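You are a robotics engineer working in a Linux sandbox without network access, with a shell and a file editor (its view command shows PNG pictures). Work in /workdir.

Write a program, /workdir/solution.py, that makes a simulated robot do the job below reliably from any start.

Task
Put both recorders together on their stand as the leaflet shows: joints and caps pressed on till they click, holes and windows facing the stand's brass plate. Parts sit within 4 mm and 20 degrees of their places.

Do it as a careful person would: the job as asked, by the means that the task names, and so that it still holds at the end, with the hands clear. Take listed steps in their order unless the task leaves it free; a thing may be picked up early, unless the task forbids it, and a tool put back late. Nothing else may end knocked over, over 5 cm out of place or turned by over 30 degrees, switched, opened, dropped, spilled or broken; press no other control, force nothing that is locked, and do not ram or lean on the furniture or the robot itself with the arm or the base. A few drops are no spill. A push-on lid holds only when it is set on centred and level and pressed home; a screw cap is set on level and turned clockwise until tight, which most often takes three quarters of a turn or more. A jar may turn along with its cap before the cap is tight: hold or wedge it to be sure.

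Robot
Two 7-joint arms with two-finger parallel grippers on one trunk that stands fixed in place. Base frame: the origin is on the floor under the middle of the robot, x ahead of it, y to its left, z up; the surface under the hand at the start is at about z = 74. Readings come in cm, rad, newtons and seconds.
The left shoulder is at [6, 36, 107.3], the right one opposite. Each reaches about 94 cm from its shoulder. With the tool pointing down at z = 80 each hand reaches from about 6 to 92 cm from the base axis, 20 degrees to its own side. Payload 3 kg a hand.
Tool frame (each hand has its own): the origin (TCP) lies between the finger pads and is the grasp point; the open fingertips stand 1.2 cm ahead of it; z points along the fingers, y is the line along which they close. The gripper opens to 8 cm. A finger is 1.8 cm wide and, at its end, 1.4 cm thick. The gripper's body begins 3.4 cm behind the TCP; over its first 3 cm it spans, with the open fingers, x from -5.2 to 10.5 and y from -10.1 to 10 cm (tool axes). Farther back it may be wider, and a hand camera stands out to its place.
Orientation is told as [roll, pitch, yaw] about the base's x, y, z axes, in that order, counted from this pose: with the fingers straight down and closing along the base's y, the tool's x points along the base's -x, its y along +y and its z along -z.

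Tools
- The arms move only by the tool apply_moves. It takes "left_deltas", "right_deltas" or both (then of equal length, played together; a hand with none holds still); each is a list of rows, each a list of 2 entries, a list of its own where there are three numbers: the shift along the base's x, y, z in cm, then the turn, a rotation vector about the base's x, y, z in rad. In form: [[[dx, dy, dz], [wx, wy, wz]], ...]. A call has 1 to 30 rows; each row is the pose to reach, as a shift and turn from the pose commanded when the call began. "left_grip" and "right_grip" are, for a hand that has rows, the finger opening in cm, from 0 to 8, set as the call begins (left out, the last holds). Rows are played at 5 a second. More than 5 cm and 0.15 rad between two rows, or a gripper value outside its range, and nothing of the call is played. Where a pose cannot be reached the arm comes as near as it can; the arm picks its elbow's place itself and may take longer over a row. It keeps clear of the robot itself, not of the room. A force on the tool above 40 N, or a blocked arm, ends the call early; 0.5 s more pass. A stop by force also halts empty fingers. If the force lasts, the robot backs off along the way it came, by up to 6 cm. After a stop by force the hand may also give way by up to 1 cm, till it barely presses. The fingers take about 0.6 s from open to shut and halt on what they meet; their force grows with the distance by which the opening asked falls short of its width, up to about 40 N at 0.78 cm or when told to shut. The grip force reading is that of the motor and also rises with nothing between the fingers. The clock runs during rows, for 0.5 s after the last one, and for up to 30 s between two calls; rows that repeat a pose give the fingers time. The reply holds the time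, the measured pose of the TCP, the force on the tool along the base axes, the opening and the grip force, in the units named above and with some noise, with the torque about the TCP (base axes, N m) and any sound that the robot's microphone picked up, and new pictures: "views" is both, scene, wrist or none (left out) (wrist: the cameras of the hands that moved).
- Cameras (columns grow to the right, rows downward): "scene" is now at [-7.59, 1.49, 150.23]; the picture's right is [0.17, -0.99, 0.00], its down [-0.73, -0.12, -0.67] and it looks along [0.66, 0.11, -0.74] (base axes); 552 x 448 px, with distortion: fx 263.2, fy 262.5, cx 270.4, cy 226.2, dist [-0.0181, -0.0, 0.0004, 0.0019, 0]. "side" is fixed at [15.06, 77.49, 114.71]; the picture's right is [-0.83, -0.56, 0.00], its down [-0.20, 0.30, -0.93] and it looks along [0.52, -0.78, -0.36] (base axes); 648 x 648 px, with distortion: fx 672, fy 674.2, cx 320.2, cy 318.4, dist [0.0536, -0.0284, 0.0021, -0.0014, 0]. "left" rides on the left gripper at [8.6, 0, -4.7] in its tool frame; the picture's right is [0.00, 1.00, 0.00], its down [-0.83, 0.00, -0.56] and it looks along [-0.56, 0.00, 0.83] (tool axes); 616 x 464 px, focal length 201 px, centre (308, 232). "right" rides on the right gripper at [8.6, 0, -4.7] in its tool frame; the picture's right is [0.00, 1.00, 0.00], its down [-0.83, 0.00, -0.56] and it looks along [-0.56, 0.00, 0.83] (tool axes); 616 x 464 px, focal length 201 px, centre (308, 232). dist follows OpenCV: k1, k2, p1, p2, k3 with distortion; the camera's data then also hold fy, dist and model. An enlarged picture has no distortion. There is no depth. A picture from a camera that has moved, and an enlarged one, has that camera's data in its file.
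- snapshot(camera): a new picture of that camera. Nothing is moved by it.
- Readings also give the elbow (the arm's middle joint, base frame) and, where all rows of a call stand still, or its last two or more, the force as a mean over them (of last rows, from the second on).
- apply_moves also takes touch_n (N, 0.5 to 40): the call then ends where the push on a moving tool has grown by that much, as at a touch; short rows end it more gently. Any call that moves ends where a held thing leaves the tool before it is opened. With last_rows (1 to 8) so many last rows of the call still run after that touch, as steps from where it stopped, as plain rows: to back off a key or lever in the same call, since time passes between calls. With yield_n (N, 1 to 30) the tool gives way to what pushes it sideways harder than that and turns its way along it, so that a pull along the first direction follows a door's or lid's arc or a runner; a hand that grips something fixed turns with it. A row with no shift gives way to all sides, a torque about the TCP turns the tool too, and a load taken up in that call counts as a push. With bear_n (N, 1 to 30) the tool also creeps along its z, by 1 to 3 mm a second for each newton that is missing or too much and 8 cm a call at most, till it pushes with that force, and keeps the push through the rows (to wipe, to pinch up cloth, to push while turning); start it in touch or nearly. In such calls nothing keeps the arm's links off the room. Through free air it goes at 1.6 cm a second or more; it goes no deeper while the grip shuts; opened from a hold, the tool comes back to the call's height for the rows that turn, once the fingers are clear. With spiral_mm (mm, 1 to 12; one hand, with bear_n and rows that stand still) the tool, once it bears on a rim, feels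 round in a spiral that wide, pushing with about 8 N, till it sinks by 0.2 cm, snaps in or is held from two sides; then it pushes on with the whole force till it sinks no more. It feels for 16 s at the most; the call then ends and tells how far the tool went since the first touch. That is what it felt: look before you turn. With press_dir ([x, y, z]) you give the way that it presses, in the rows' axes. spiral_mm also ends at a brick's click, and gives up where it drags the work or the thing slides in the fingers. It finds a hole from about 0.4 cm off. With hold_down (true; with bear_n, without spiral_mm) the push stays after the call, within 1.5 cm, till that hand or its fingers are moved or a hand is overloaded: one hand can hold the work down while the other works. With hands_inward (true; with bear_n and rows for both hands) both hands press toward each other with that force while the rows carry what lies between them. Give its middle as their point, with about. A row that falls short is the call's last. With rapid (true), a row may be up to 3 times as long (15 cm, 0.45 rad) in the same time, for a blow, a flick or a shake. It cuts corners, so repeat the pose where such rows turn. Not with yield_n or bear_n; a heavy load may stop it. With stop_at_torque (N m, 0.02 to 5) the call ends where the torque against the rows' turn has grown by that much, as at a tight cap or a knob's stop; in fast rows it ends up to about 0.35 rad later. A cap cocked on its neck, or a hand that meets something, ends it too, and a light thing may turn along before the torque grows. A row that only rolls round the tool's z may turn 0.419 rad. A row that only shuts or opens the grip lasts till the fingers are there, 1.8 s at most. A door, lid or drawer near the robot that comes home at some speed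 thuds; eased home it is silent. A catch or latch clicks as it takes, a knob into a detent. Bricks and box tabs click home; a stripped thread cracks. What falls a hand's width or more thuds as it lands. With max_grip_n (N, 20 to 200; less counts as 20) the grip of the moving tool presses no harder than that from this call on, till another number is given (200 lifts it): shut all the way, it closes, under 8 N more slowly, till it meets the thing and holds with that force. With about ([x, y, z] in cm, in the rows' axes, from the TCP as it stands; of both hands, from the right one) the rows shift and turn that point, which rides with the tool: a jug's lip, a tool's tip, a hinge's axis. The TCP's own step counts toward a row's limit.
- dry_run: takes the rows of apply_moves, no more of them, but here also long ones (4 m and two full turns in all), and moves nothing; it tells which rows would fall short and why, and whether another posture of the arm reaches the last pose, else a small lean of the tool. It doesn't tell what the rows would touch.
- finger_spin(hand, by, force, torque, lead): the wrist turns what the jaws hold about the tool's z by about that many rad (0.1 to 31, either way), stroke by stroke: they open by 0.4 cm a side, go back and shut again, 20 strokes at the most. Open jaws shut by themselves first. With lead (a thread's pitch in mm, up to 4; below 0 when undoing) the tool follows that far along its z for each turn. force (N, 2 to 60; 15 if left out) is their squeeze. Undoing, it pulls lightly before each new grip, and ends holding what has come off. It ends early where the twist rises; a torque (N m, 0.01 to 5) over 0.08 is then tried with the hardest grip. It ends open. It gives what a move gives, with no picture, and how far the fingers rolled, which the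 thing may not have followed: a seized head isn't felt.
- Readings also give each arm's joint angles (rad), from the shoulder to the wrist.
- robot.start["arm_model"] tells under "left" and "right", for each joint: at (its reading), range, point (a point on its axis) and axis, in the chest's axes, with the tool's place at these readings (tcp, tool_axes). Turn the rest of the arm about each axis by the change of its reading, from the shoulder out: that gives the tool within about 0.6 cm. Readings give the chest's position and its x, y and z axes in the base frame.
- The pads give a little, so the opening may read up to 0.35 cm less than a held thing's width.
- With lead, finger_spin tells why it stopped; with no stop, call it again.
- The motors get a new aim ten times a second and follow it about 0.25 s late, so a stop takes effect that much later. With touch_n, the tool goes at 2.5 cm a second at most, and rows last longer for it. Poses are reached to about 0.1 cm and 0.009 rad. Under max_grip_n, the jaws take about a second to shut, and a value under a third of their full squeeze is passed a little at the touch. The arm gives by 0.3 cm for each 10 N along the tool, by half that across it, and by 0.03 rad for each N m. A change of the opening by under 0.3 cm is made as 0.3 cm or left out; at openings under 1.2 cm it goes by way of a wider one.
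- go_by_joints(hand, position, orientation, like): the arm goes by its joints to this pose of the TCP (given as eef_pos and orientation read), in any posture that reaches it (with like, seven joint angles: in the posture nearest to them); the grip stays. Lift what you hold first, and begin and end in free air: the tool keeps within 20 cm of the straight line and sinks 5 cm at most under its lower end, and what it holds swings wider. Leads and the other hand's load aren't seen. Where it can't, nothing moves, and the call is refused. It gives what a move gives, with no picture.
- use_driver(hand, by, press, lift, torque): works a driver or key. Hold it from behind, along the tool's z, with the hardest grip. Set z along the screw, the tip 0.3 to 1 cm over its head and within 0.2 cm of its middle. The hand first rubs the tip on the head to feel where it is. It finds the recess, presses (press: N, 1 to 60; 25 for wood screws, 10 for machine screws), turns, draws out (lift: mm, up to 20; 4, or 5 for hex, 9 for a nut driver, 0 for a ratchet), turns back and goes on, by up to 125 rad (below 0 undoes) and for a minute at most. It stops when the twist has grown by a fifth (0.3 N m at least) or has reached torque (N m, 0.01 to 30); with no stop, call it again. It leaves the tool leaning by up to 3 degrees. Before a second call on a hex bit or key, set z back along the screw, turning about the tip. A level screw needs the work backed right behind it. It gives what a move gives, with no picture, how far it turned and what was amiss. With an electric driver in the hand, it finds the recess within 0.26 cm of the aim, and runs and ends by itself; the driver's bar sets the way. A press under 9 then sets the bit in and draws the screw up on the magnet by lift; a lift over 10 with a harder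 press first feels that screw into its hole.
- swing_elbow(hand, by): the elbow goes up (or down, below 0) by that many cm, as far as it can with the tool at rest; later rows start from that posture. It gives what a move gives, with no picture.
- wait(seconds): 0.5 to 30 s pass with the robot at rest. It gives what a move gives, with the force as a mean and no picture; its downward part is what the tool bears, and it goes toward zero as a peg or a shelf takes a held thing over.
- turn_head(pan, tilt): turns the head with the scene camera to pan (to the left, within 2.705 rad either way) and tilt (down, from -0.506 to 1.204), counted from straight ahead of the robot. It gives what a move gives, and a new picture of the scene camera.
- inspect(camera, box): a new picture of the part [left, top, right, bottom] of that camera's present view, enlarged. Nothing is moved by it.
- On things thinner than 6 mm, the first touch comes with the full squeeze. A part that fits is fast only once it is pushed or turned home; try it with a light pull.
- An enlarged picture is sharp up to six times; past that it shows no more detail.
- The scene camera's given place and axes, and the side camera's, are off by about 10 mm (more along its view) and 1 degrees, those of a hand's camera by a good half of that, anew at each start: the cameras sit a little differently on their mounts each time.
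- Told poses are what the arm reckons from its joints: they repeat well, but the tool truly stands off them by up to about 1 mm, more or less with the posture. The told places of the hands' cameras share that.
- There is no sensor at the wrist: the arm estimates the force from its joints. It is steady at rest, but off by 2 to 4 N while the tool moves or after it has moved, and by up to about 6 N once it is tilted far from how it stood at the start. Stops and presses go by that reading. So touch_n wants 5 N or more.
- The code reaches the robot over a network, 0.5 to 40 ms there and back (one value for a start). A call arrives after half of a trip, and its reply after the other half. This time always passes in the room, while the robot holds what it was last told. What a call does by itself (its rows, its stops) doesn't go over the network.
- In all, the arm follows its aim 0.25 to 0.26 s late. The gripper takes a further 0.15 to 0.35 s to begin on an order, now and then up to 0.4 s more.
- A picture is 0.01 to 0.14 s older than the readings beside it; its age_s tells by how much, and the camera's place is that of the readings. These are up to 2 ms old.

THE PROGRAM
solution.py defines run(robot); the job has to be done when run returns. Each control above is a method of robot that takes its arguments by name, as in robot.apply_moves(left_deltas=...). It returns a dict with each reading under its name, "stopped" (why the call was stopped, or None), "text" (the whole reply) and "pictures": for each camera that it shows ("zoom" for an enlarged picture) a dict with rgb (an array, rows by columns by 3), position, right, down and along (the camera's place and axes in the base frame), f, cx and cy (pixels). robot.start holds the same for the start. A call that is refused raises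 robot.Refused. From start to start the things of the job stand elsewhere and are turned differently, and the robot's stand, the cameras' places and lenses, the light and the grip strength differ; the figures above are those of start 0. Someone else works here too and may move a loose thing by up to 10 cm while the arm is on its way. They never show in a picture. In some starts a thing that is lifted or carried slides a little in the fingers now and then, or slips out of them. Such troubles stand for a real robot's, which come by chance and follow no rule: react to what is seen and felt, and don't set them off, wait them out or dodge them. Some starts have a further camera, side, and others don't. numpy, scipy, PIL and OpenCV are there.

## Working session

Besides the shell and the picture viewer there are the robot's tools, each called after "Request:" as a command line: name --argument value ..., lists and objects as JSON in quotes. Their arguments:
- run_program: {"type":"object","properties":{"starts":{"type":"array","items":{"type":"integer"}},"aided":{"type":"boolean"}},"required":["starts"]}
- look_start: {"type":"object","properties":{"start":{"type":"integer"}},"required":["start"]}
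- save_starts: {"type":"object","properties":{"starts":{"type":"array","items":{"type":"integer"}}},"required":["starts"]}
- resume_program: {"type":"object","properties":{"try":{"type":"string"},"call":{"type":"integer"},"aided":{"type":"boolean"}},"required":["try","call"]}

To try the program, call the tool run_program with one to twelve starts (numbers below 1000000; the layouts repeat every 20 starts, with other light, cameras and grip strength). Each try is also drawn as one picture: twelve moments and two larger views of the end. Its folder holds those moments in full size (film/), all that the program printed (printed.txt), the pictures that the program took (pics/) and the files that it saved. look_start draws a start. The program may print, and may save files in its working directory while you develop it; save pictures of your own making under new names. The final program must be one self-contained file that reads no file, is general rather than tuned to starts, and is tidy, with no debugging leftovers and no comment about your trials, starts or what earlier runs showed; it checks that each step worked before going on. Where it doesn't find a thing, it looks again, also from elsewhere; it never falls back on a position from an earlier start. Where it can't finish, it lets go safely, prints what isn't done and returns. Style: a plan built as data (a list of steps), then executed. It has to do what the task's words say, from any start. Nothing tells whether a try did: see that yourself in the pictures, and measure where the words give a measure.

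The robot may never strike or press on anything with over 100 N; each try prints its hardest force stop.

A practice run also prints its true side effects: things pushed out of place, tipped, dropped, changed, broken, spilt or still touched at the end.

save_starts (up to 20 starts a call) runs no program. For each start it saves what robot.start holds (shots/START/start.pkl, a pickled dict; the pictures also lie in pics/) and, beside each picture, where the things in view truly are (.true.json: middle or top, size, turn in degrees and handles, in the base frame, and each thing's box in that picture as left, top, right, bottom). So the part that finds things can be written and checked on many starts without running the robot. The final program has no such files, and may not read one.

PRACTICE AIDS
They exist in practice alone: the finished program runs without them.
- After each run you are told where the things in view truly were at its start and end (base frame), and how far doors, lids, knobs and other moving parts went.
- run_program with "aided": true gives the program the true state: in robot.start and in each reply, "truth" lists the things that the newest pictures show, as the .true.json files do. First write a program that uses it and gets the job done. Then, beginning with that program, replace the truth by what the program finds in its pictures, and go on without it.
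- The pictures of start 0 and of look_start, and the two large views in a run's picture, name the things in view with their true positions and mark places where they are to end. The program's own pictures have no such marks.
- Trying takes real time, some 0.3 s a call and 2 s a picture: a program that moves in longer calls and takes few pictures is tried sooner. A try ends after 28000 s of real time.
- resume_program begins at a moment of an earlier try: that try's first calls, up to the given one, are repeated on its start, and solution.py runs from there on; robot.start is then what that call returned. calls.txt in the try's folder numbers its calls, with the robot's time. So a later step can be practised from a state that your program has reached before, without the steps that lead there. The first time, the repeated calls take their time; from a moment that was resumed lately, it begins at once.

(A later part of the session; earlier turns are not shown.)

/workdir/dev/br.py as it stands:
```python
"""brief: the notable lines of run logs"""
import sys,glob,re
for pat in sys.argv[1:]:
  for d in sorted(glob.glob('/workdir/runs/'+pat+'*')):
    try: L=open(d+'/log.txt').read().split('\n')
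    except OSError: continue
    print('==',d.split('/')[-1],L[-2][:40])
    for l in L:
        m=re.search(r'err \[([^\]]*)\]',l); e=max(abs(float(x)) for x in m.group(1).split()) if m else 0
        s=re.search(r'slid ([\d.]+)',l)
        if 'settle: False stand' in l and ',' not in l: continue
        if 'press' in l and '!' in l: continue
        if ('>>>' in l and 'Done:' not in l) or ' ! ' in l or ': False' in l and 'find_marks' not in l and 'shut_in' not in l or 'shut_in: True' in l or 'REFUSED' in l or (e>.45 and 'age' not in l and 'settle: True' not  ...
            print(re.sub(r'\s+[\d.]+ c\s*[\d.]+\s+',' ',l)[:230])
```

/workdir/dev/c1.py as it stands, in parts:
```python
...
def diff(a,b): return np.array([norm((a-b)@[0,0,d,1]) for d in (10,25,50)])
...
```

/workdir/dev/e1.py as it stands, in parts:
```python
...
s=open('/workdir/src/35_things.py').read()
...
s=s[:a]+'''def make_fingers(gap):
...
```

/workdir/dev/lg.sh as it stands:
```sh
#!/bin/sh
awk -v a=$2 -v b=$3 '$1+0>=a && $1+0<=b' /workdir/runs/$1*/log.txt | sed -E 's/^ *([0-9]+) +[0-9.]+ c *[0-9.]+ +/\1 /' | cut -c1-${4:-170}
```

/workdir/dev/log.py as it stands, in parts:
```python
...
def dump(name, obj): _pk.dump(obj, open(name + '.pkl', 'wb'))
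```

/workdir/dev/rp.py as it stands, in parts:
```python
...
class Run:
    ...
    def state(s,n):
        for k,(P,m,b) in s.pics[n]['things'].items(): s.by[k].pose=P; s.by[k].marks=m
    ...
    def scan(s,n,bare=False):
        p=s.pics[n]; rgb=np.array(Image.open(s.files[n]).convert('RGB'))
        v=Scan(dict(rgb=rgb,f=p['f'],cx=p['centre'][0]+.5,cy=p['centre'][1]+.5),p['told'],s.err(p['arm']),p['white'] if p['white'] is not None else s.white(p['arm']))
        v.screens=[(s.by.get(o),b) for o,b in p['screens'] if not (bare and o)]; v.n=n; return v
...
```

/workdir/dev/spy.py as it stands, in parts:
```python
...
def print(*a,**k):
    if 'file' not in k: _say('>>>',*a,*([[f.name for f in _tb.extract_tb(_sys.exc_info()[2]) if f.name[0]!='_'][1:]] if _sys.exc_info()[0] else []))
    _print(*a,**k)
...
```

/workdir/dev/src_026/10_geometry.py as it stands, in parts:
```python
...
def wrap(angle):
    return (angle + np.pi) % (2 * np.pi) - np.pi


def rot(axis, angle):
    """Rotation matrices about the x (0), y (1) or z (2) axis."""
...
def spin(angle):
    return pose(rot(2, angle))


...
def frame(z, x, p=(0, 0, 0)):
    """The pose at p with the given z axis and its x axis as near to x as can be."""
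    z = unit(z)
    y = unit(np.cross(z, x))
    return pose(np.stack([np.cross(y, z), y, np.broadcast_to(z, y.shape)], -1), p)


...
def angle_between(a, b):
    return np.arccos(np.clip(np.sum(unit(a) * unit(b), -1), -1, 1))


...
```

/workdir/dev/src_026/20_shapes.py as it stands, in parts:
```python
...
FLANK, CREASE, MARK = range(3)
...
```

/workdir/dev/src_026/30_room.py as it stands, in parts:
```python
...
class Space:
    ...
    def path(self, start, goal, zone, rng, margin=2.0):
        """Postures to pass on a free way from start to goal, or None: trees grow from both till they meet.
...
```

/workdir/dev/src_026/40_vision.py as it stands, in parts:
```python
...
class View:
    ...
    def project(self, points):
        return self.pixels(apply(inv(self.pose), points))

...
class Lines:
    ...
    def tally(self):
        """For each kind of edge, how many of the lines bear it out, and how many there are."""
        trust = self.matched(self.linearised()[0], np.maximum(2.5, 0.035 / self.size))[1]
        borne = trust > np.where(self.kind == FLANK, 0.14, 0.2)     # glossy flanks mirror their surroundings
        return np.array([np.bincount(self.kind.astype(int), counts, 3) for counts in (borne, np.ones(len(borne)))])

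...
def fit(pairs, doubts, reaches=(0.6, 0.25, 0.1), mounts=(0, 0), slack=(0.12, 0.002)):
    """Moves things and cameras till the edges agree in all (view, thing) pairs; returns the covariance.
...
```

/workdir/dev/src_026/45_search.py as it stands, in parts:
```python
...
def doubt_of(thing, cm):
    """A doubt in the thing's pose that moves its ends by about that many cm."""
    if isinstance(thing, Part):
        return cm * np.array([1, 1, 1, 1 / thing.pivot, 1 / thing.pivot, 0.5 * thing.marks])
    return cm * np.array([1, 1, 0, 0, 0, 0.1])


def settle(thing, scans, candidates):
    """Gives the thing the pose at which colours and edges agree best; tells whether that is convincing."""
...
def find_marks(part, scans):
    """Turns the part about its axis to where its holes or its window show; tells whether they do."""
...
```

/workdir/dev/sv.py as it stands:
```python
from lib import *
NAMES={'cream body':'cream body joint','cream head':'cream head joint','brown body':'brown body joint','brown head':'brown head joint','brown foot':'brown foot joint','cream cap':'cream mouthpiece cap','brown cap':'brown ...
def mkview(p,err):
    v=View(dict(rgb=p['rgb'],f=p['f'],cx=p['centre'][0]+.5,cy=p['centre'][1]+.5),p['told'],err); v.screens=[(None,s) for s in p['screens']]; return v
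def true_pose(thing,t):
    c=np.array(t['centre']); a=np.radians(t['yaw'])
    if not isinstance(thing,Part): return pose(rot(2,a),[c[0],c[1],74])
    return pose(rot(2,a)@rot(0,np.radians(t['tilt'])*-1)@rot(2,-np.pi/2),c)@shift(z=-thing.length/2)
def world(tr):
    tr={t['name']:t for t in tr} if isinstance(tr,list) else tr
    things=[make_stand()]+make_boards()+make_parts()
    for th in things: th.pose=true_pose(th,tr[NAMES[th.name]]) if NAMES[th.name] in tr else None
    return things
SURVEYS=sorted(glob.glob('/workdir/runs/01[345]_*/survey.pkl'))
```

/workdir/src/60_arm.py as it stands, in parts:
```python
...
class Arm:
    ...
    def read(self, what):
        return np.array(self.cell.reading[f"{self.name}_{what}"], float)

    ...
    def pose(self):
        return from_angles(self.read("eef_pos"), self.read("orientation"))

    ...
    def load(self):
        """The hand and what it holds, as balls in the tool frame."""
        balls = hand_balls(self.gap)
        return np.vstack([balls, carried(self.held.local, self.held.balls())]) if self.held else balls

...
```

```bash
cd /workdir; python3 dev/br.py 028 | grep -v "settle: False\|find_marks: False" | cut -c1-200; echo; grep -E "look_at_marks|turn_on_peg|press" runs/028_start260/log.txt | sed -E 's/ +[0-9.]+ c *[0-9.]+ +/ /; s/err \[[^]]*\] tilt [0-9/]+//g' | cut -c1-200; tail -14 runs/028_start260/log.txt | cut -c1-190
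```

```text
== 028_start260  467  631.0 c 54.2  end rss 257
== 028_start262  503  688.8 c 58.1  end rss 285
  94 press cream body err [ 0.05 -0.04 -0.02] tilt 0/0 yaw 1 off 0.02 | 2.95:2(0.04)S -0.07:8 -0.05:14 -0.05:9
 404 recognised: False brown head 0/0 12/20 0/0 err [-0.04 -0.12 -0.01] tilt 0/0 yaw 1
== 028_start265  544  743.5 c 61.9  end rss 273
== 028_start266  491  661.2 c 58.2  end rss 257
 402 ! MOVED brown mouthpiece cap [50.6, -33.9, 76.0] at 401 -> [58.7, -33.5, 76.0] 91
 404 recognised: False brown cap 0/26 0/20 0/0 err [-8.11 -0.44  0.  ] tilt 90/91
 405 >>> brown cap: the brown cap is not where it was ['attend_to', 'fetch', 'reach_for', 'take']
 412 >>> brown cap: the brown cap is not where it was ['attend_to', 'examine']
 412 survey brown cap
== 028_start268  507  664.7 c 59.0  end rss 255
 250 ! apply_moves stopped in row 5 (left hand): it sank and bears again, or is held from two sides; the commanded pose is now th
 254 press brown foot err [ 0.01 -0.01  0.03] tilt 0/0 yaw 1 off 0.02 | 3.01:-3(0.02)S 0.05:5S 0.04:4 0.04:8 0.02:11 0.01:-1
 408 ! MOVED brown mouthpiece cap [57.6, -12.2, 76.0] at 406 -> [33.8, -8.4, 75.4] 90
 408 >>> brown cap: the brown cap slipped out of the fingers ['attend_to', 'fetch', 'glide', 'rows', 'call']
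 408 survey brown cap
== 028_start269  559  738.5 c 64.1  end rss 281
  40 ! MOVED brown foot joint [60.5, 18.3, 77.5] at 39 -> [64.7, 23.1, 77.5] 0
  41 >>> brown foot: the brown foot is not where it was ['examine']
  41 survey brown foot
== 028_start270  646  855.5 c 66.6  end rss 253
 277 >>> brown foot: the brown foot slipped out of the fingers ['deliver', 'mount', 'travel', 'swing', 'call']
 277 survey brown foot
 549 ! MOVED brown mouthpiece cap [83.9, -31.4, 76.0] at 548 -> [78.5, -30.7, 76.0] 90
 551 recognised: False brown cap 1/24 0/47 0/0 err [ 5.34 -0.72  0.06] tilt 90/90
 552 >>> brown cap: the brown cap is not where it was ['attend_to', 'fetch', 'reach_for', 'take']
 559 >>> brown cap: the brown cap is not where it was ['attend_to', 'examine']
 559 survey brown cap
 601 REFUSED go_by_joints go_by_joints was refused: it found no way there; nothing moved left
== 028_start271  551  750.3 c 65.0  end rss 295
 269 press brown foot err [0.02 0.09 0.  ] tilt 0/0 yaw -3 off 0.03 | 2.95:-1(0.07)S -0.01:7 -0.01:9 -0.01:7
 371 recognised: False brown body 231/265 99/117 0/28 err [-0.06 -0.04  0.06] tilt 0/0 yaw 1
 371 measure: False [361, 364, 371]
 372 recognised: False brown body 228/262 106/115 0/27 err [-0.06 -0.07  0.05] tilt 0/0 yaw 1
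 372 recognised: False brown body 230/263 100/118 0/28 err [-0.06 -0.03  0.06] tilt 0/0 yaw 1
 372 measure: False [361, 364, 371]
 378 recognised: False brown body 311/344 135/151 0/26 err [-0.05 -0.01  0.03] tilt 0/0 yaw 1
 378 measure: False [361, 364, 371, 378]
 379 recognised: False brown body 306/340 148/160 0/26 err [-0.07 -0.01  0.02] tilt 0/0 yaw 1
 379 recognised: False brown body 310/343 135/151 0/26 err [-0.05 -0.01  0.03] tilt 0/0 yaw 1
 379 measure: False [361, 364, 371, 378]
 379 >>> brown body: the brown body and its place could not be measured ['deliver', 'mount', 'measure_joint']
== 028_start273  655  922.8 c 72.6  end rss 258
 240 ! MOVED cream mouthpiece cap [81.6, -19.9, 75.7] at 239 -> [72.2, -21.8, 75.7] 91
 241 recognised: False cream cap 1/20 1/24 0/0 err [9.41 1.71 0.02] tilt 94/91
 242 >>> cream cap: the cream cap is not where it was ['attend_to', 'fetch', 'reach_for', 'take']
 248 >>> cream cap: the cream cap is not where it was ['attend_to', 'examine']
 248 survey cream cap
 368 press brown foot err [ 0.06 -0.02 -0.02] tilt 0/0 yaw -24 off 0.04 | 2.90:-0(0.03)S 0.00:7 -0.02:3 -0.02:6 -0.02:10 -0.02:-0
 533 REFUSED go_by_joints go_by_joints was refused: it found no way there; nothing moved left
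== 028_start274  561  757.9 c 62.7  end rss 270
 189 ! MOVED cream mouthpiece cap [62.7, -17.1, 75.7] at 188 -> [59.3, -11.3, 75.7] 90
 191 recognised: False cream cap 0/20 0/21 0/0 err [ 3.28 -5.94 -0.07] tilt 91/90
 192 >>> cream cap: the cream cap is not where it was ['attend_to', 'fetch', 'reach_for', 'take']
 198 >>> cream cap: the cream cap is not where it was ['attend_to', 'examine']
 198 survey cream cap
== 028_start276  610  827.9 c 74.2  end rss 288
 190 set_down 
 286 >>> brown foot: the brown foot slipped out of the fingers ['deliver', 'mount', 'travel', 'swing', 'call']
 286 survey brown foot
 568 check_hold: slid 0.44 z2.2 t1 a-0 s0.0
== 028_start277  507  680.4 c 56.2  end rss 293

  92 press cream body  yaw 0 off 0.07 | 0.23:1(0.08) 0.05:-0 -0.03:4 -0.03:8 -0.03:13 -0.03:-0
 102 look_at_marks: cream body True 1  yaw 1
 149 press cream head  yaw -0 off 0.04 | 0.99:4(0.04) 0.93:7 0.72:6 0.68:8 0.63:11 0.53:16 0.19:15! 0.19:4
 205 press cream cap  off 0.02 | 0.86:2(0.02) 0.67:1 0.47:0 0.29:0 0.05:2 0.00:5 0.00:10 -0.03:13 -0.07:15 -0.21:19! -0.19:5
 260 press brown foot  yaw 0 off 0.05 | 0.19:-1(0.03) 0.06:-1 0.01:3 0.01:7 0.01:12 0.01:0
 271 look_at_marks: brown foot True -1  yaw 1
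 314 press brown body  yaw -1 off 0.02 | 0.97:3(0.01) 0.72:5 0.64:7 0.55:10 0.43:13 0.31:14 0.09:13! 0.09:5
 334 look_at_marks: brown foot True -1  yaw 0 | brown body True 2  yaw 1
 378 press brown head  yaw -2 off 0.04 | 1.08:4(0.08) 0.90:6 0.66:6 0.52:8 0.44:12 0.30:15 0.26:15 0.01:15! -0.02:5
 436 press brown cap  off 0.06 | 0.87:-1(0.03) 0.80:-1 0.55:-1 0.30:0 0.13:-0 0.07:3 0.05:8 -0.03:13 -0.18:14! -0.17:0
 447 look_at_marks: cream body True 1  yaw 1 | cream head True 1  yaw 1
 464 look_at_marks: brown foot True -1  yaw -10 | brown body True 1  yaw -10 | brown head True 10  yaw -1
 453  609.3 c 52.6   find_marks: False [453] 101/102 5/19 0/0 err [-0.51 -0.2  -0.15] tilt 1/0 yaw -10
 454  609.3 c 52.6   settle: True brown head [454] 67/67 30/30 0/0 col 0.56 err [-0.13  0.01  0.14] tilt 1/0 yaw -9
 454  609.3 c 52.7   find_marks: True [454] 67/67 30/30 18/18 err [-0.14 -0.    0.15] tilt 1/0 yaw -1
 458  615.9 c 53.2   settle: True brown foot [458] 47/47 39/39 0/0 col 0.57 err [-0.05  0.09  0.17] tilt 0/0 yaw -10
 458  615.9 c 53.2   find_marks: False [458] 48/48 43/43 16/16 err [-0.05  0.09  0.17] tilt 0/0 yaw -10
 459  615.9 c 53.3   settle: True brown body [459] 102/102 0/10 0/0 col 0.89 err [-0.27 -0.24 -0.1 ] tilt 2/0 yaw -10
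 459  615.9 c 53.3   find_marks: False [459] 101/102 0/9 0/0 err [-0.27 -0.24 -0.1 ] tilt 2/0 yaw -10
 463  623.0 c 53.9   settle: True brown foot [463] 48/48 42/43 0/0 col 0.59 err [ 0.07 -0.01  0.06] tilt 0/0 yaw -10
 463  623.0 c 54.0   find_marks: False [463] 47/48 39/40 13/16 err [ 0.07 -0.01  0.06] tilt 0/0 yaw -10
 464  623.0 c 54.0   settle: True brown body [464] 100/100 10/23 0/0 col 0.92 err [-0.56 -0.11 -0.15] tilt 0/0 yaw -10
 464  623.0 c 54.1   find_marks: False [464] 99/102 16/27 0/0 err [-0.56 -0.11 -0.15] tilt 0/0 yaw -10
 464  623.0 c 54.1   look_at_marks: brown foot True -1 err [-0.03  0.03 -0.01] tilt 0/0 yaw -10 | brown body True 1 err [-0.01 -0.03 -0.05] tilt 0/0 yaw -10 | brown head True 10 err [-0.06  
 464  623.0 c 54.1  >>> Done: face plate (brown body).
 467  631.0 c 54.2  end rss 257
```

```bash
cd /workdir; sh dev/lg.sh 028_start260 447 454 | cut -c1-170; sh dev/lg.sh 028_start268 395 408 | cut -c1-170; sh dev/lg.sh 028_start271 355 372 | cut -c1-150; cd dev; python3 rp.py 028_start260 452 453 458 459 463 464
```

```text
447 settle: True cream head [447] 52/52 32/32 0/0 col 0.57 err [-0.08  0.06  0.12] tilt 1/0 yaw 1
447 find_marks: True [447] 52/52 33/33 15/16 err [-0.08  0.06  0.12] tilt 1/0 yaw 1
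447 look_at_marks: cream body True 1 err [ 0.04  0.07 -0.08] tilt 0/0 yaw 1 | cream head True 1 err [ 0.05 -0.    0.07] tilt 1/0 yaw 1
447 >>> Done: face plate (cream body).
447 face_plate BROWN BODY
452 settle: True brown foot [452] 46/46 34/38 0/0 col 0.54 err [0.02 0.05 0.03] tilt 0/0 yaw -10
452 find_marks: False [452] 46/46 42/46 11/16 err [0.02 0.05 0.03] tilt 0/0 yaw -10
453 settle: True brown body [453] 100/100 8/24 0/0 col 0.88 err [-0.51 -0.2  -0.15] tilt 1/0 yaw -10
453 find_marks: False [453] 101/102 5/19 0/0 err [-0.51 -0.2  -0.15] tilt 1/0 yaw -10
454 settle: True brown head [454] 67/67 30/30 0/0 col 0.56 err [-0.13  0.01  0.14] tilt 1/0 yaw -9
454 find_marks: True [454] 67/67 30/30 18/18 err [-0.14 -0.    0.15] tilt 1/0 yaw -1
395 settle: True brown cap [391, 395] 49/50 71/71 0/0 col 0.99 err [ 0.07 -0.07 -0.01] tilt 90/90
395 misfit: aside 27.15 height -30.32 lean 1.565
400 take ('right', 'z1.8 t-0 a-1 s0.0')
402 recognised: True brown cap 24/24 47/47 0/0 err [ 0.04 -0.11  0.02] tilt 89/90
404 recognised: True brown cap 24/24 47/47 0/0 err [ 0.02 -0.12  0.06] tilt 89/90
406 take: gap 2.86 want 2.76
408 ! MOVED brown mouthpiece cap [57.6, -12.2, 76.0] at 406 -> [33.8, -8.4, 75.4] 90
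408 >>> brown cap: the brown cap slipped out of the fingers ['attend_to', 'fetch', 'glide', 'rows', 'call']
408 examine brown cap
408 survey brown cap
359 recognised: True brown body 97/106 33/33 0/0 err [-0.03 -0.18  0.14] tilt 0/0 yaw 0
359 check_hold: slid 0.03 z10.5 t14 a2 s0.0
371 recognised: False brown body 231/265 99/117 0/28 err [-0.06 -0.04  0.06] tilt 0/0 yaw 1
371 measure: False [361, 364, 371]
372 recognised: False brown body 228/262 106/115 0/27 err [-0.06 -0.07  0.05] tilt 0/0 yaw 1
372 settle: True brown body [372, 364, 371] 229/262 102/111 0/28 col 0.54 err [-0.06 -0.07  0.05] tilt 0/0 yaw 1
372 check_hold: slid 0.17 z10.5 t15 a2 s0.1
372 recognised: False brown body 230/263 100/118 0/28 err [-0.06 -0.03  0.06] tilt 0/0 yaw 1
372 measure: False [361, 364, 371]
```

View /tmp/a.png

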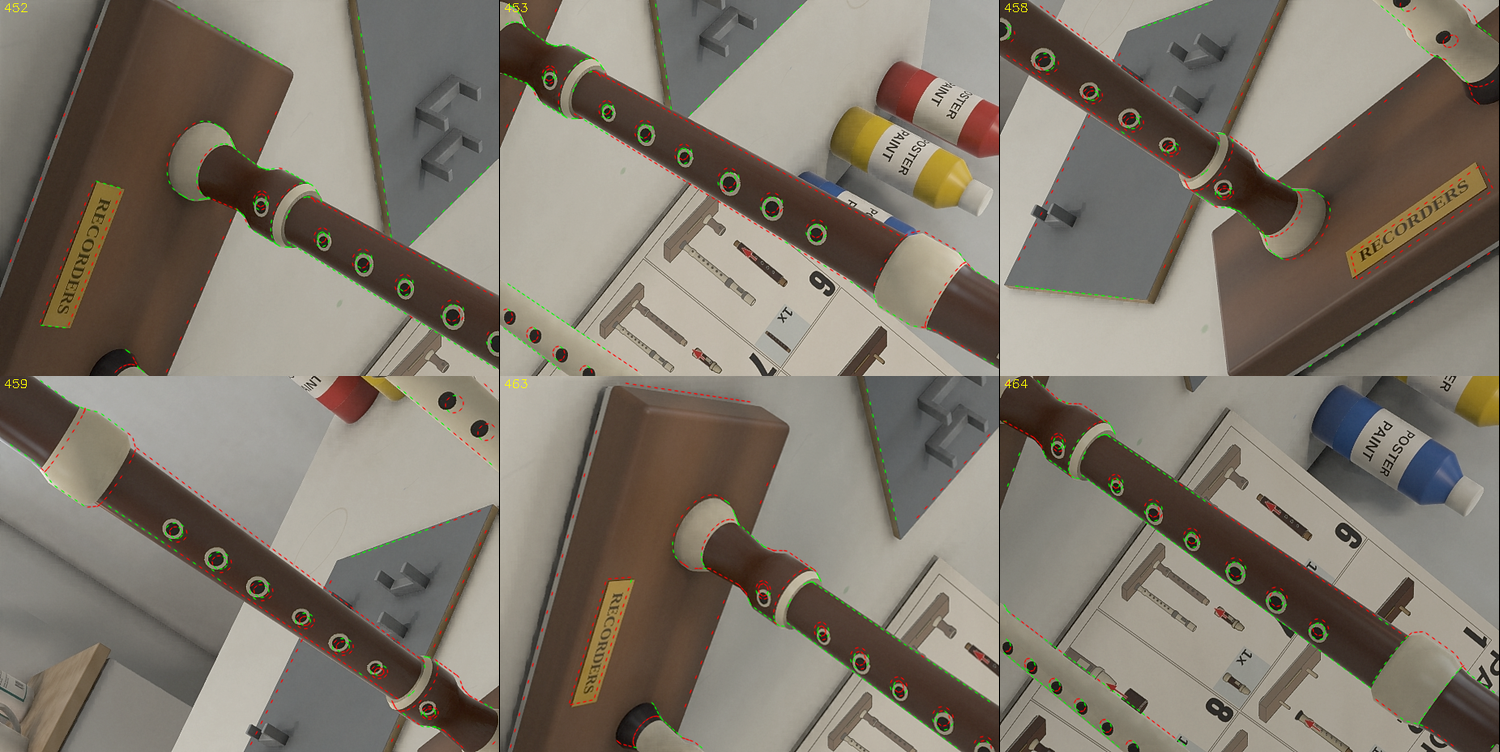

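```bash
cd /workdir/dev; python3 rp.py 028_start271 361 364 371 378; cat ../src/20_shapes.py | sed -n '60,134p'
```

```text
    def hole(self, z, height, rings):
        """A finger hole on the +x side: rings are (radius, colour inside, colour outside)."""
        out = np.c_[np.zeros(8), np.cos(angle := np.arange(8) * np.pi / 4), np.sin(angle)]
        centre = np.array([height, 0, z])
        for radius, inside, outside in rings:
            self.crease(centre + radius * out, np.cross(X, out), X, X, -out, inside, outside, mark=True)
        self.sample(centre + 0.4 * rings[0][0] * out[::2], X, rings[0][1], mark=True)
        self.sample(centre + (rings[0][0] + 0.07) * out, X, rings[0][2], mark=True)

    def patch(self, centre, u, v, inside, outside, mark=False):
        """A flat rectangle with the half sides u and v; it faces along u x v."""
        centre, u, v = (np.array(w, float) for w in (centre, u, v))
        normal = unit(np.cross(u, v))
        for a, b in ((u, v), (-u, v), (v, u), (-v, u)):
            self.line(centre + a - b, centre + a + b, normal, normal, -unit(a), inside, outside,
                      int(norm(b) / 0.2) + 1, mark=mark)
        self.sample([centre + a * u + b * v for a in (-0.7, 0, 0.7) for b in np.linspace(-0.8, 0.8, 5)],
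                    normal, inside, mark)

    def slab(self, half_x, half_y, low, top, bevel, colour, side_colour):
        """A flat block with bevelled upper edges."""
        for a, b in ((X * half_x, Y * half_y), (-X * half_x, Y * half_y), (Y * half_y, X * half_x),
                     (-Y * half_y, X * half_x)):
            out = unit(a)
            rims = [(a - bevel * out + top * Z, Z, unit(out + Z) if bevel else out, -out, colour, side_colour)]
            if bevel:
                rims += [(a + (top - bevel) * Z, out, unit(out + Z), -Z, colour, colour),
                         (a + low * Z, out, -Z, Z, colour, colour)]
            for middle, *faces in rims:
                self.line(middle - 0.85 * b, middle + 0.85 * b, *faces, 20, weight=0.5)
            for inset in (0.3, 0.7, 0.95):
                self.sample(np.linspace(a - b, a + b, 9) * inset + top * Z, Z, colour)
            self.sample(np.linspace(a - b, a + b, 9) + 1.5 * out, Z, PALE)

    def hidden(self, points, eye):
        """Which of the points the turned solids hide from the eye."""
        steps = np.array([0.08, 0.16, 0.3, 0.5, 0.75, 1.0, 1.4, 1.9, 2.5, 3.3, 4.5, 6, 8])
        way = points[:, None] + steps[:, None] * unit(eye - points)[:, None]
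        blocked = np.zeros(len(points), bool)
        for profile, origin in self.lathes:
            local = way - origin
            z = profile[:, 0] + np.arange(len(profile)) * 1e-6
            radius = np.interp(local[..., 2], z, profile[:, 1], left=0, right=0)
            blocked |= (np.hypot(local[..., 0], local[..., 1]) < radius - 0.025).any(1)
        return blocked

    def edges(self, eye, marks=True):
        """The edges as the eye sees them: points, tangents, ways to the known side, its colour, weights, kinds."""
        c = self.creases
        to_eye = unit(eye - c[:, :3])
        face_a, face_b = (c[:, 6:9] * to_eye).sum(1), (c[:, 9:12] * to_eye).sum(1)
        facing = np.maximum(face_a, face_b)
        convex = (c[:, 12:15] * c[:, 9:12]).sum(1) < -0.05
        outline = convex & (face_a * face_b < 0) & (facing > 0.06)
        border = (np.minimum(face_a, face_b) > np.where(c[:, 18] > 0, 0.4, 0.12)) & (c[:, 15] != c[:, 16])
        use_b = ((face_a < 0) | (c[:, 15] == HOLLOW))[:, None]
        into_b = np.cross(c[:, 9:12], np.cross(c[:, 12:15], c[:, 6:9])) * -1
        rows = [np.c_[c[:, :6], np.where(use_b, into_b, c[:, 12:15]), np.where(use_b, c[:, 16:17], c[:, 15:16]),
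                      c[:, 17] * (outline | border) * (marks | (c[:, 18] == 0)), np.where(c[:, 18], MARK, CREASE)]]
        if self.cones:
            k = np.array(self.cones)
            e, (z, r, dz, dr, colour) = eye - k[:, :3], k[:, 3:].T
            cosine = (dz * r + dr * (e[:, 2] - z)) / (dz * np.hypot(e[:, 0], e[:, 1]) + 1e-9)
            for side in (1, -1):
                angle = np.arctan2(e[:, 1], e[:, 0]) + side * np.arccos(np.clip(cosine, -1, 1))
                out = np.c_[np.cos(angle), np.sin(angle), np.zeros(len(k))]
                rows.append(np.c_[k[:, :3] + out * r[:, None] + Z * z[:, None], out * dr[:, None] + Z * dz[:, None],
                                  Z * dr[:, None] - out * dz[:, None], colour, abs(cosine) < 0.9,
                                  np.full(len(k), FLANK)])
        rows = np.vstack(rows)
        rows[:, 10] *= ~self.hidden(rows[:, :3], eye)
        return rows
```

View /tmp/a.png

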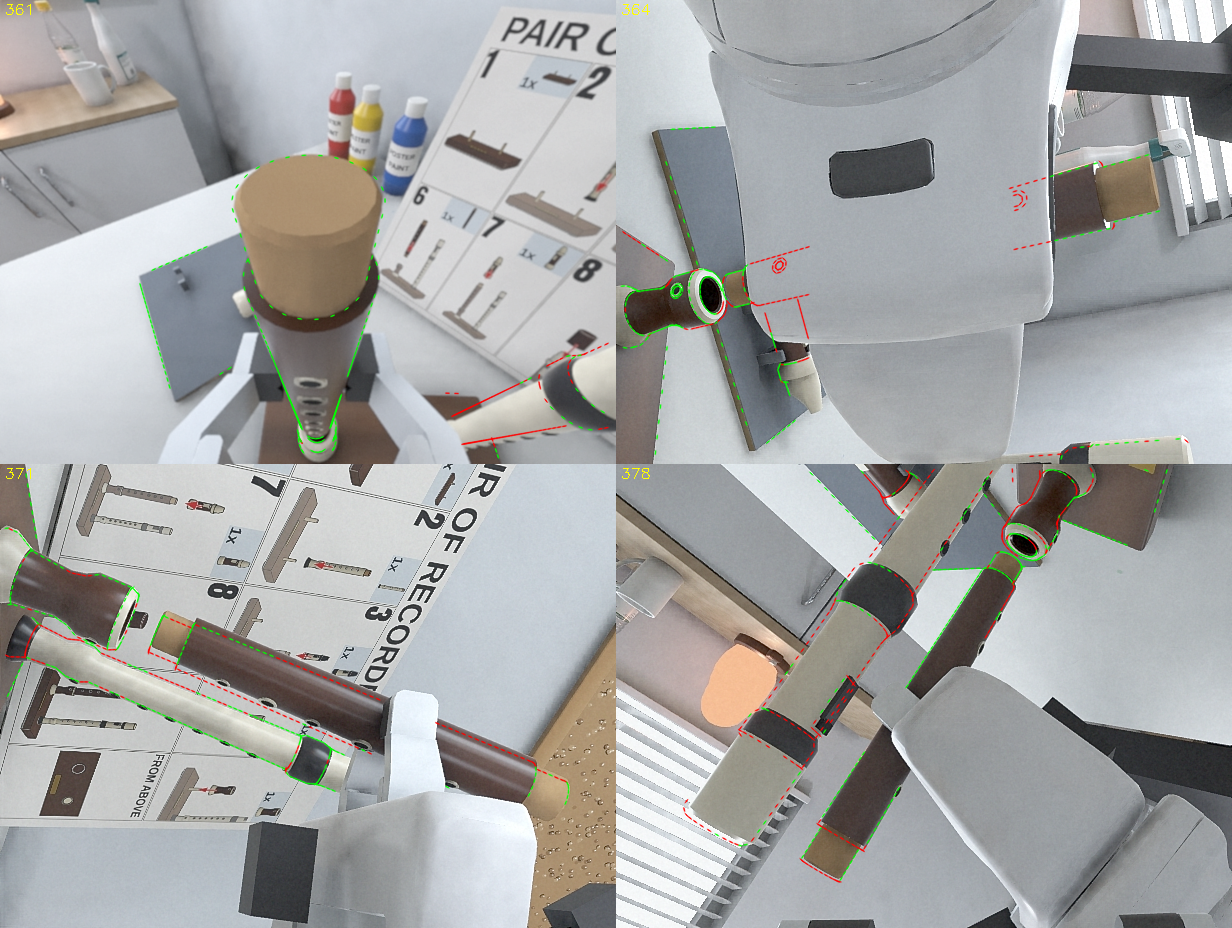

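```bash
cd /workdir/dev; cat > m1.py <<'E'
from rp import *
rng=np.random.default_rng(0); rows=[]
for d in sorted(glob.glob('/workdir/runs/02[78]_*'))[int(sys.argv[1])::2]:
    R=Run(os.path.basename(d))
    for n,p in R.pics.items():
        if 'look_at_marks' not in p['stack'] or 'close_up' not in p['stack']: continue
        R.state(n); sc=R.scan(n); mid=np.array(sc.rgb.shape[1::-1])/2
        parts=[t for t in R.parts if p['things'][t.name][2]=='stand' and t.keyed]
        part=min(parts,key=lambda t:norm(sc.project(t.ends).mean(0)-mid)+.2*abs(norm(np.diff(sc.project(t.ends),axis=0))-400))
        tr=p['truth'].get(NAMES[part.name])
        if not tr or n-tr['n']>3: continue
        true=np.radians(tr['yaw'])-np.pi/2; off=rng.uniform(-.5,.5)
        P=frame(part.pose[:3,2],rot(2,true+off)[:,0],part.pose[:3,3]); part.marks=True
        ok=settle(part,[sc],P@spin([-.35,0,.35])); b,s=part.tally[:,MARK]
        view=np.degrees(angle_between((sc.pose[:3,3]-part.middle)*[1,1,0],rot(2,true)[:,0]))
        fview=np.degrees(angle_between((sc.pose[:3,3]-part.middle),part.pose[:3,0]))
        err=np.degrees(wrap(np.arctan2(part.pose[1,0],part.pose[0,0])-true))
        rows.append((part.name,view,fview,ok,b,s,err,np.degrees(off),d[-3:],n))
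pickle.dump(rows,open('/tmp/m%s.pkl'%sys.argv[1],'wb'))
E
export OMP_NUM_THREADS=1; python3 m1.py 0 & python3 m1.py 1; wait; cat > m2.py <<'E'
import pickle,numpy as np
rows=pickle.load(open('/tmp/m0.pkl','rb'))+pickle.load(open('/tmp/m1.pkl','rb'))
for name in sorted({r[0] for r in rows}):
    for lo,hi in ((0,45),(45,62),(62,180)):
        rs=[r for r in rows if r[0]==name and lo<=r[1]<hi]; acc=[r for r in rs if r[3] and r[4]>=.6*r[5]+2]
        print(name,lo,hi,len(rs),'settled',sum(r[3] for r in rs),'accepted',len(acc),'worst',[(round(r[6]),round(r[2]),int(r[4]),int(r[5]),r[8],r[9]) for r in sorted(acc,key=lambda r:-abs(r[6]))[:3] if abs(r[6])>3],'missed',[(round(r[7]),round(r[6]),int(r[4]),int(r[5])) for r in rs if r not in acc and hi<50][:6])
E
python3 m2.py
```

```text
brown body 0 45 62 settled 62 accepted 59 worst [] missed [(21, 41, 0, 0), (25, 45, 0, 0), (-25, -45, 0, 0)]
brown body 45 62 1 settled 1 accepted 0 worst [] missed []
brown body 62 180 8 settled 7 accepted 0 worst [] missed []
brown foot 0 45 138 settled 138 accepted 120 worst [(24, 61, 15, 16, '271', 310)] missed [(28, 49, 0, 0), (-21, 0, 1, 1), (25, 45, 0, 0), (-24, -44, 0, 0), (-15, -35, 0, 0), (26, 46, 0, 0)]
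brown foot 45 62 7 settled 7 accepted 2 worst [] missed []
brown foot 62 180 20 settled 20 accepted 0 worst [] missed []
brown head 0 45 16 settled 15 accepted 15 worst [] missed [(8, -1, 18, 18)]
brown head 45 62 1 settled 1 accepted 1 worst [] missed []
brown head 62 180 1 settled 1 accepted 1 worst [(-9, 59, 18, 18, '255', 614)] missed []
cream body 0 45 46 settled 46 accepted 46 worst [(-3, 61, 56, 56, '255', 604)] missed []
cream body 45 62 3 settled 3 accepted 2 worst [] missed []
cream body 62 180 2 settled 2 accepted 0 worst [] missed []
cream head 0 45 18 settled 0 accepted 0 worst [] missed [(-11, 0, 15, 16), (7, 0, 15, 16), (-5, 0, 15, 16), (-4, 1, 16, 16), (24, 1, 14, 16), (-3, 0, 15, 16)]
cream head 45 62 0 settled 0 accepted 0 worst [] missed []
cream head 62 180 0 settled 0 accepted 0 worst [] missed []
```

```bash
cd /workdir/dev; python3 - <<'E'
s=open('m1.py').read()
s=s.replace("        ok=settle(part,[sc],P@spin([-.35,0,.35])); b,s=part.tally[:,MARK]\n","""        part.pose=P; V=sys.argv[2]
        if V[0]=='a':
            part.marks=False; fit([(sc,part)],{part:doubt_of(part,float(V[1:]))},(.4,.2)); ok=part.support>.6 and find_marks(part,[sc])
        else:
            d_=doubt_of(part,.15); d_[5]=.3; fit([(sc,part)],{part:d_},(.6,.6,.3,.1)); ok=part.support>.6
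        b,s=part.tally[:,MARK]
""")
open('m3.py','w').write(s)
E
export OMP_NUM_THREADS=1; for v in a.12 a.06 b; do echo "== $v"; python3 m3.py 0 $v & python3 m3.py 1 $v; wait; python3 m2.py | grep -v " 0 settled" | cut -c1-200; done
```

```text
== a.12
brown body 0 45 62 settled 24 accepted 24 worst [] missed [(20, 20, 0, 0), (13, 13, 0, 0), (21, 21, 0, 0), (10, 10, 0, 0), (-7, -7, 0, 0), (28, 28, 0, 0)]
brown body 45 62 1 settled 0 accepted 0 worst [] missed []
brown body 62 180 8 settled 0 accepted 0 worst [] missed []
brown foot 0 45 138 settled 109 accepted 109 worst [] missed [(6, 6, 0, 0), (-28, -28, 0, 0), (-27, -27, 0, 0), (-19, -19, 16, 16), (7, 7, 0, 0), (28, 28, 0, 0)]
brown foot 45 62 7 settled 1 accepted 1 worst [] missed []
brown foot 62 180 20 settled 0 accepted 0 worst [] missed []
brown head 0 45 16 settled 16 accepted 16 worst [] missed []
brown head 45 62 1 settled 1 accepted 1 worst [(5, 46, 18, 18, '273', 647)] missed []
brown head 62 180 1 settled 1 accepted 1 worst [(-9, 59, 17, 18, '255', 614)] missed []
cream body 0 45 46 settled 39 accepted 39 worst [] missed [(8, 8, 56, 56), (-13, -13, 0, 0), (-26, -26, 56, 56), (2, 2, 0, 0), (-4, -4, 0, 0), (-27, -27, 0, 0)]
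cream body 45 62 3 settled 0 accepted 0 worst [] missed []
cream body 62 180 2 settled 0 accepted 0 worst [] missed []
cream head 0 45 18 settled 18 accepted 18 worst [] missed []
== a.06
brown body 0 45 62 settled 33 accepted 33 worst [] missed [(20, 20, 0, 0), (13, 13, 0, 0), (21, 21, 0, 0), (10, 10, 0, 0), (-7, -7, 0, 0), (28, 28, 0, 0)]
brown body 45 62 1 settled 1 accepted 1 worst [] missed []
brown body 62 180 8 settled 0 accepted 0 worst [] missed []
brown foot 0 45 138 settled 109 accepted 109 worst [] missed [(6, 6, 0, 0), (-28, -28, 0, 0), (-27, -27, 0, 0), (-19, -19, 16, 16), (7, 7, 0, 0), (28, 28, 0, 0)]
brown foot 45 62 7 settled 1 accepted 1 worst [] missed []
brown foot 62 180 20 settled 0 accepted 0 worst [] missed []
brown head 0 45 16 settled 16 accepted 16 worst [] missed []
brown head 45 62 1 settled 1 accepted 1 worst [(5, 46, 18, 18, '273', 647)] missed []
brown head 62 180 1 settled 1 accepted 1 worst [(-9, 59, 17, 18, '255', 614)] missed []
cream body 0 45 46 settled 41 accepted 41 worst [] missed [(-13, -13, 0, 0), (-26, -26, 56, 56), (-4, -4, 0, 0), (-27, -27, 0, 0), (7, 7, 0, 0)]
cream body 45 62 3 settled 0 accepted 0 worst [] missed []
cream body 62 180 2 settled 0 accepted 0 worst [] missed []
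cream head 0 45 18 settled 18 accepted 18 worst [] missed []
== b
brown body 0 45 62 settled 61 accepted 61 worst [(-34, 59, 66, 96, '268', 502), (27, 60, 70, 96, '241', 657)] missed [(-28, -43, 18, 96)]
brown body 45 62 1 settled 1 accepted 1 worst [] missed []
brown body 62 180 8 settled 8 accepted 0 worst [] missed []
brown foot 0 45 138 settled 138 accepted 120 worst [] missed [(28, 27, 8, 16), (-21, -25, 4, 13), (25, 25, 0, 0), (25, 24, 6, 16), (-26, -26, 0, 0), (-25, -24, 4, 16)]
brown foot 45 62 7 settled 7 accepted 4 worst [(3, 65, 13, 16, '268', 330)] missed []
brown foot 62 180 20 settled 20 accepted 0 worst [] missed []
brown head 0 45 16 settled 16 accepted 15 worst [] missed [(27, 47, 6, 18)]
brown head 45 62 1 settled 1 accepted 0 worst [] missed []
brown head 62 180 1 settled 1 accepted 1 worst [(-9, 59, 17, 18, '255', 614)] missed []
cream body 0 45 46 settled 46 accepted 43 worst [] missed [(-25, -37, 5, 56), (25, 36, 5, 56), (27, 36, 5, 56)]
cream body 45 62 3 settled 3 accepted 1 worst [] missed []
cream body 62 180 2 settled 2 accepted 0 worst [] missed []
cream head 0 45 18 settled 18 accepted 18 worst [(-4, 51, 16, 16, '255', 605)] missed []
```

```bash
cd /workdir/dev; python3 - <<'E'
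s=open('m1.py').read()
s=s.replace("        ok=settle(part,[sc],P@spin([-.35,0,.35])); b,s=part.tally[:,MARK]\n","""        F=frame(P[:3,2],sc.pose[:3,3]-P[:3,3],P[:3,3]); found=[]; t0=time.time()
        for Q in F@spin(np.linspace(-.9,.9,int(sys.argv[2]))):
            part.pose=Q; fit([(sc,part)],{part:doubt_of(part,float(sys.argv[3]))},(.4,.2,.1)); found.append((part.tally[:,MARK]@[1,-.7],part.pose,part.tally))
        sc_,part.pose,part.tally=max(found,key=lambda f:f[0]); ok=sc_>2.5 and part.support>.6; b,s=part.tally[:,MARK]
""")
s+="print(time.time()-t0)\n"
open('m4.py','w').write(s)
E
export OMP_NUM_THREADS=1; for v in "9 .15" "7 .2"; do echo "== $v"; python3 m4.py 0 $v & python3 m4.py 1 $v; wait; python3 m2.py | grep -v " 0 settled" | cut -c1-200; done; python3 - <<'E'
import pickle
rows=pickle.load(open('/tmp/m0.pkl','rb'))+pickle.load(open('/tmp/m1.pkl','rb'))
print([(r[0][6:],round(r[1]),int(r[4]),int(r[5]),round(r[6])) for r in rows if r[1]>62])
E
```

```text
== 9 .15
0.20110511779785156
0.19121122360229492
brown body 0 45 62 settled 62 accepted 62 worst [(-4, 12, 96, 96, '277', 364)] missed []
brown body 45 62 1 settled 1 accepted 1 worst [] missed []
brown body 62 180 8 settled 2 accepted 2 worst [(9, 66, 21, 26, '273', 653), (4, 63, 84, 91, '273', 650)] missed []
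brown foot 0 45 138 settled 137 accepted 137 worst [] missed [(-21, -1, 1, 1)]
brown foot 45 62 7 settled 4 accepted 4 worst [] missed []
brown foot 62 180 20 settled 1 accepted 1 worst [(-4, 63, 15, 16, '255', 373)] missed []
brown head 0 45 16 settled 16 accepted 16 worst [] missed []
brown head 45 62 1 settled 1 accepted 1 worst [(5, 46, 18, 18, '273', 647)] missed []
brown head 62 180 1 settled 1 accepted 1 worst [(-9, 58, 18, 18, '255', 614)] missed []
cream body 0 45 46 settled 46 accepted 46 worst [] missed []
cream body 45 62 3 settled 3 accepted 3 worst [(-3, 55, 56, 56, '255', 143), (-3, 55, 56, 56, '255', 150), (-3, 62, 56, 56, '255', 607)] missed []
cream body 62 180 2 settled 1 accepted 1 worst [(-6, 65, 37, 40, '255', 609)] missed []
cream head 0 45 18 settled 18 accepted 18 worst [(-4, 51, 16, 16, '255', 605)] missed []
== 7 .2
0.1815485954284668
0.16183948516845703
brown body 0 45 62 settled 62 accepted 62 worst [(-5, 47, 96, 96, '262', 498)] missed []
brown body 45 62 1 settled 1 accepted 1 worst [] missed []
brown body 62 180 8 settled 1 accepted 1 worst [(8, 66, 14, 16, '273', 653)] missed []
brown foot 0 45 138 settled 137 accepted 137 worst [] missed [(-21, -1, 1, 1)]
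brown foot 45 62 7 settled 4 accepted 4 worst [] missed []
brown foot 62 180 20 settled 1 accepted 1 worst [(-4, 63, 15, 16, '255', 373)] missed []
brown head 0 45 16 settled 16 accepted 16 worst [] missed []
brown head 45 62 1 settled 1 accepted 1 worst [(5, 46, 18, 18, '273', 647)] missed []
brown head 62 180 1 settled 1 accepted 1 worst [(-9, 59, 17, 18, '255', 614)] missed []
cream body 0 45 46 settled 46 accepted 46 worst [] missed []
cream body 45 62 3 settled 3 accepted 3 worst [(-3, 55, 56, 56, '255', 143)] missed []
cream body 62 180 2 settled 1 accepted 1 worst [(-5, 66, 33, 33, '255', 609)] missed []
cream head 0 45 18 settled 18 accepted 18 worst [(-5, 51, 16, 16, '255', 605)] missed []
[('foot', 152, 5, 16, 92), ('foot', 106, 4, 16, -48), ('foot', 158, 6, 16, -141), ('foot', 71, 7, 16, 131), ('foot', 163, 7, 16, 109), ('foot', 165, 9, 16, 136), ('foot', 167, 6, 16, 135), ('foot', 113, 4, 16, -172), ('foot', 123, 0, 4, 70), ('foot', 158, 0, 0, 150), ('foot', 70, 7, 16, 17), ('body', 65, 51, 96, 16), ('foot', 71, 0, 0, 19), ('body', 66, 14, 16, 8), ('body', 90, 5, 48, 33), ('foot', 98, 6, 16, 41), ('foot', 64, 15, 16, -4), ('foot', 75, 6, 16, -23), ('body', 76, 50, 96, -136), ('foot', 93, 1, 1, 66), ('body', 92, 2, 2, 58), ('foot', 74, 7, 16, -24), ('body', 75, 36, 96, -132), ('body', 66, 33, 33, -5), ('foot', 67, 0, 0, -118), ('body', 68, 34, 96, -20), ('head', 68, 17, 18, -9), ('foot', 101, 7, 16, 161), ('body', 101, 42, 96, 42), ('foot', 79, 8, 16, -23), ('body', 80, 0, 0, -29)]
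```

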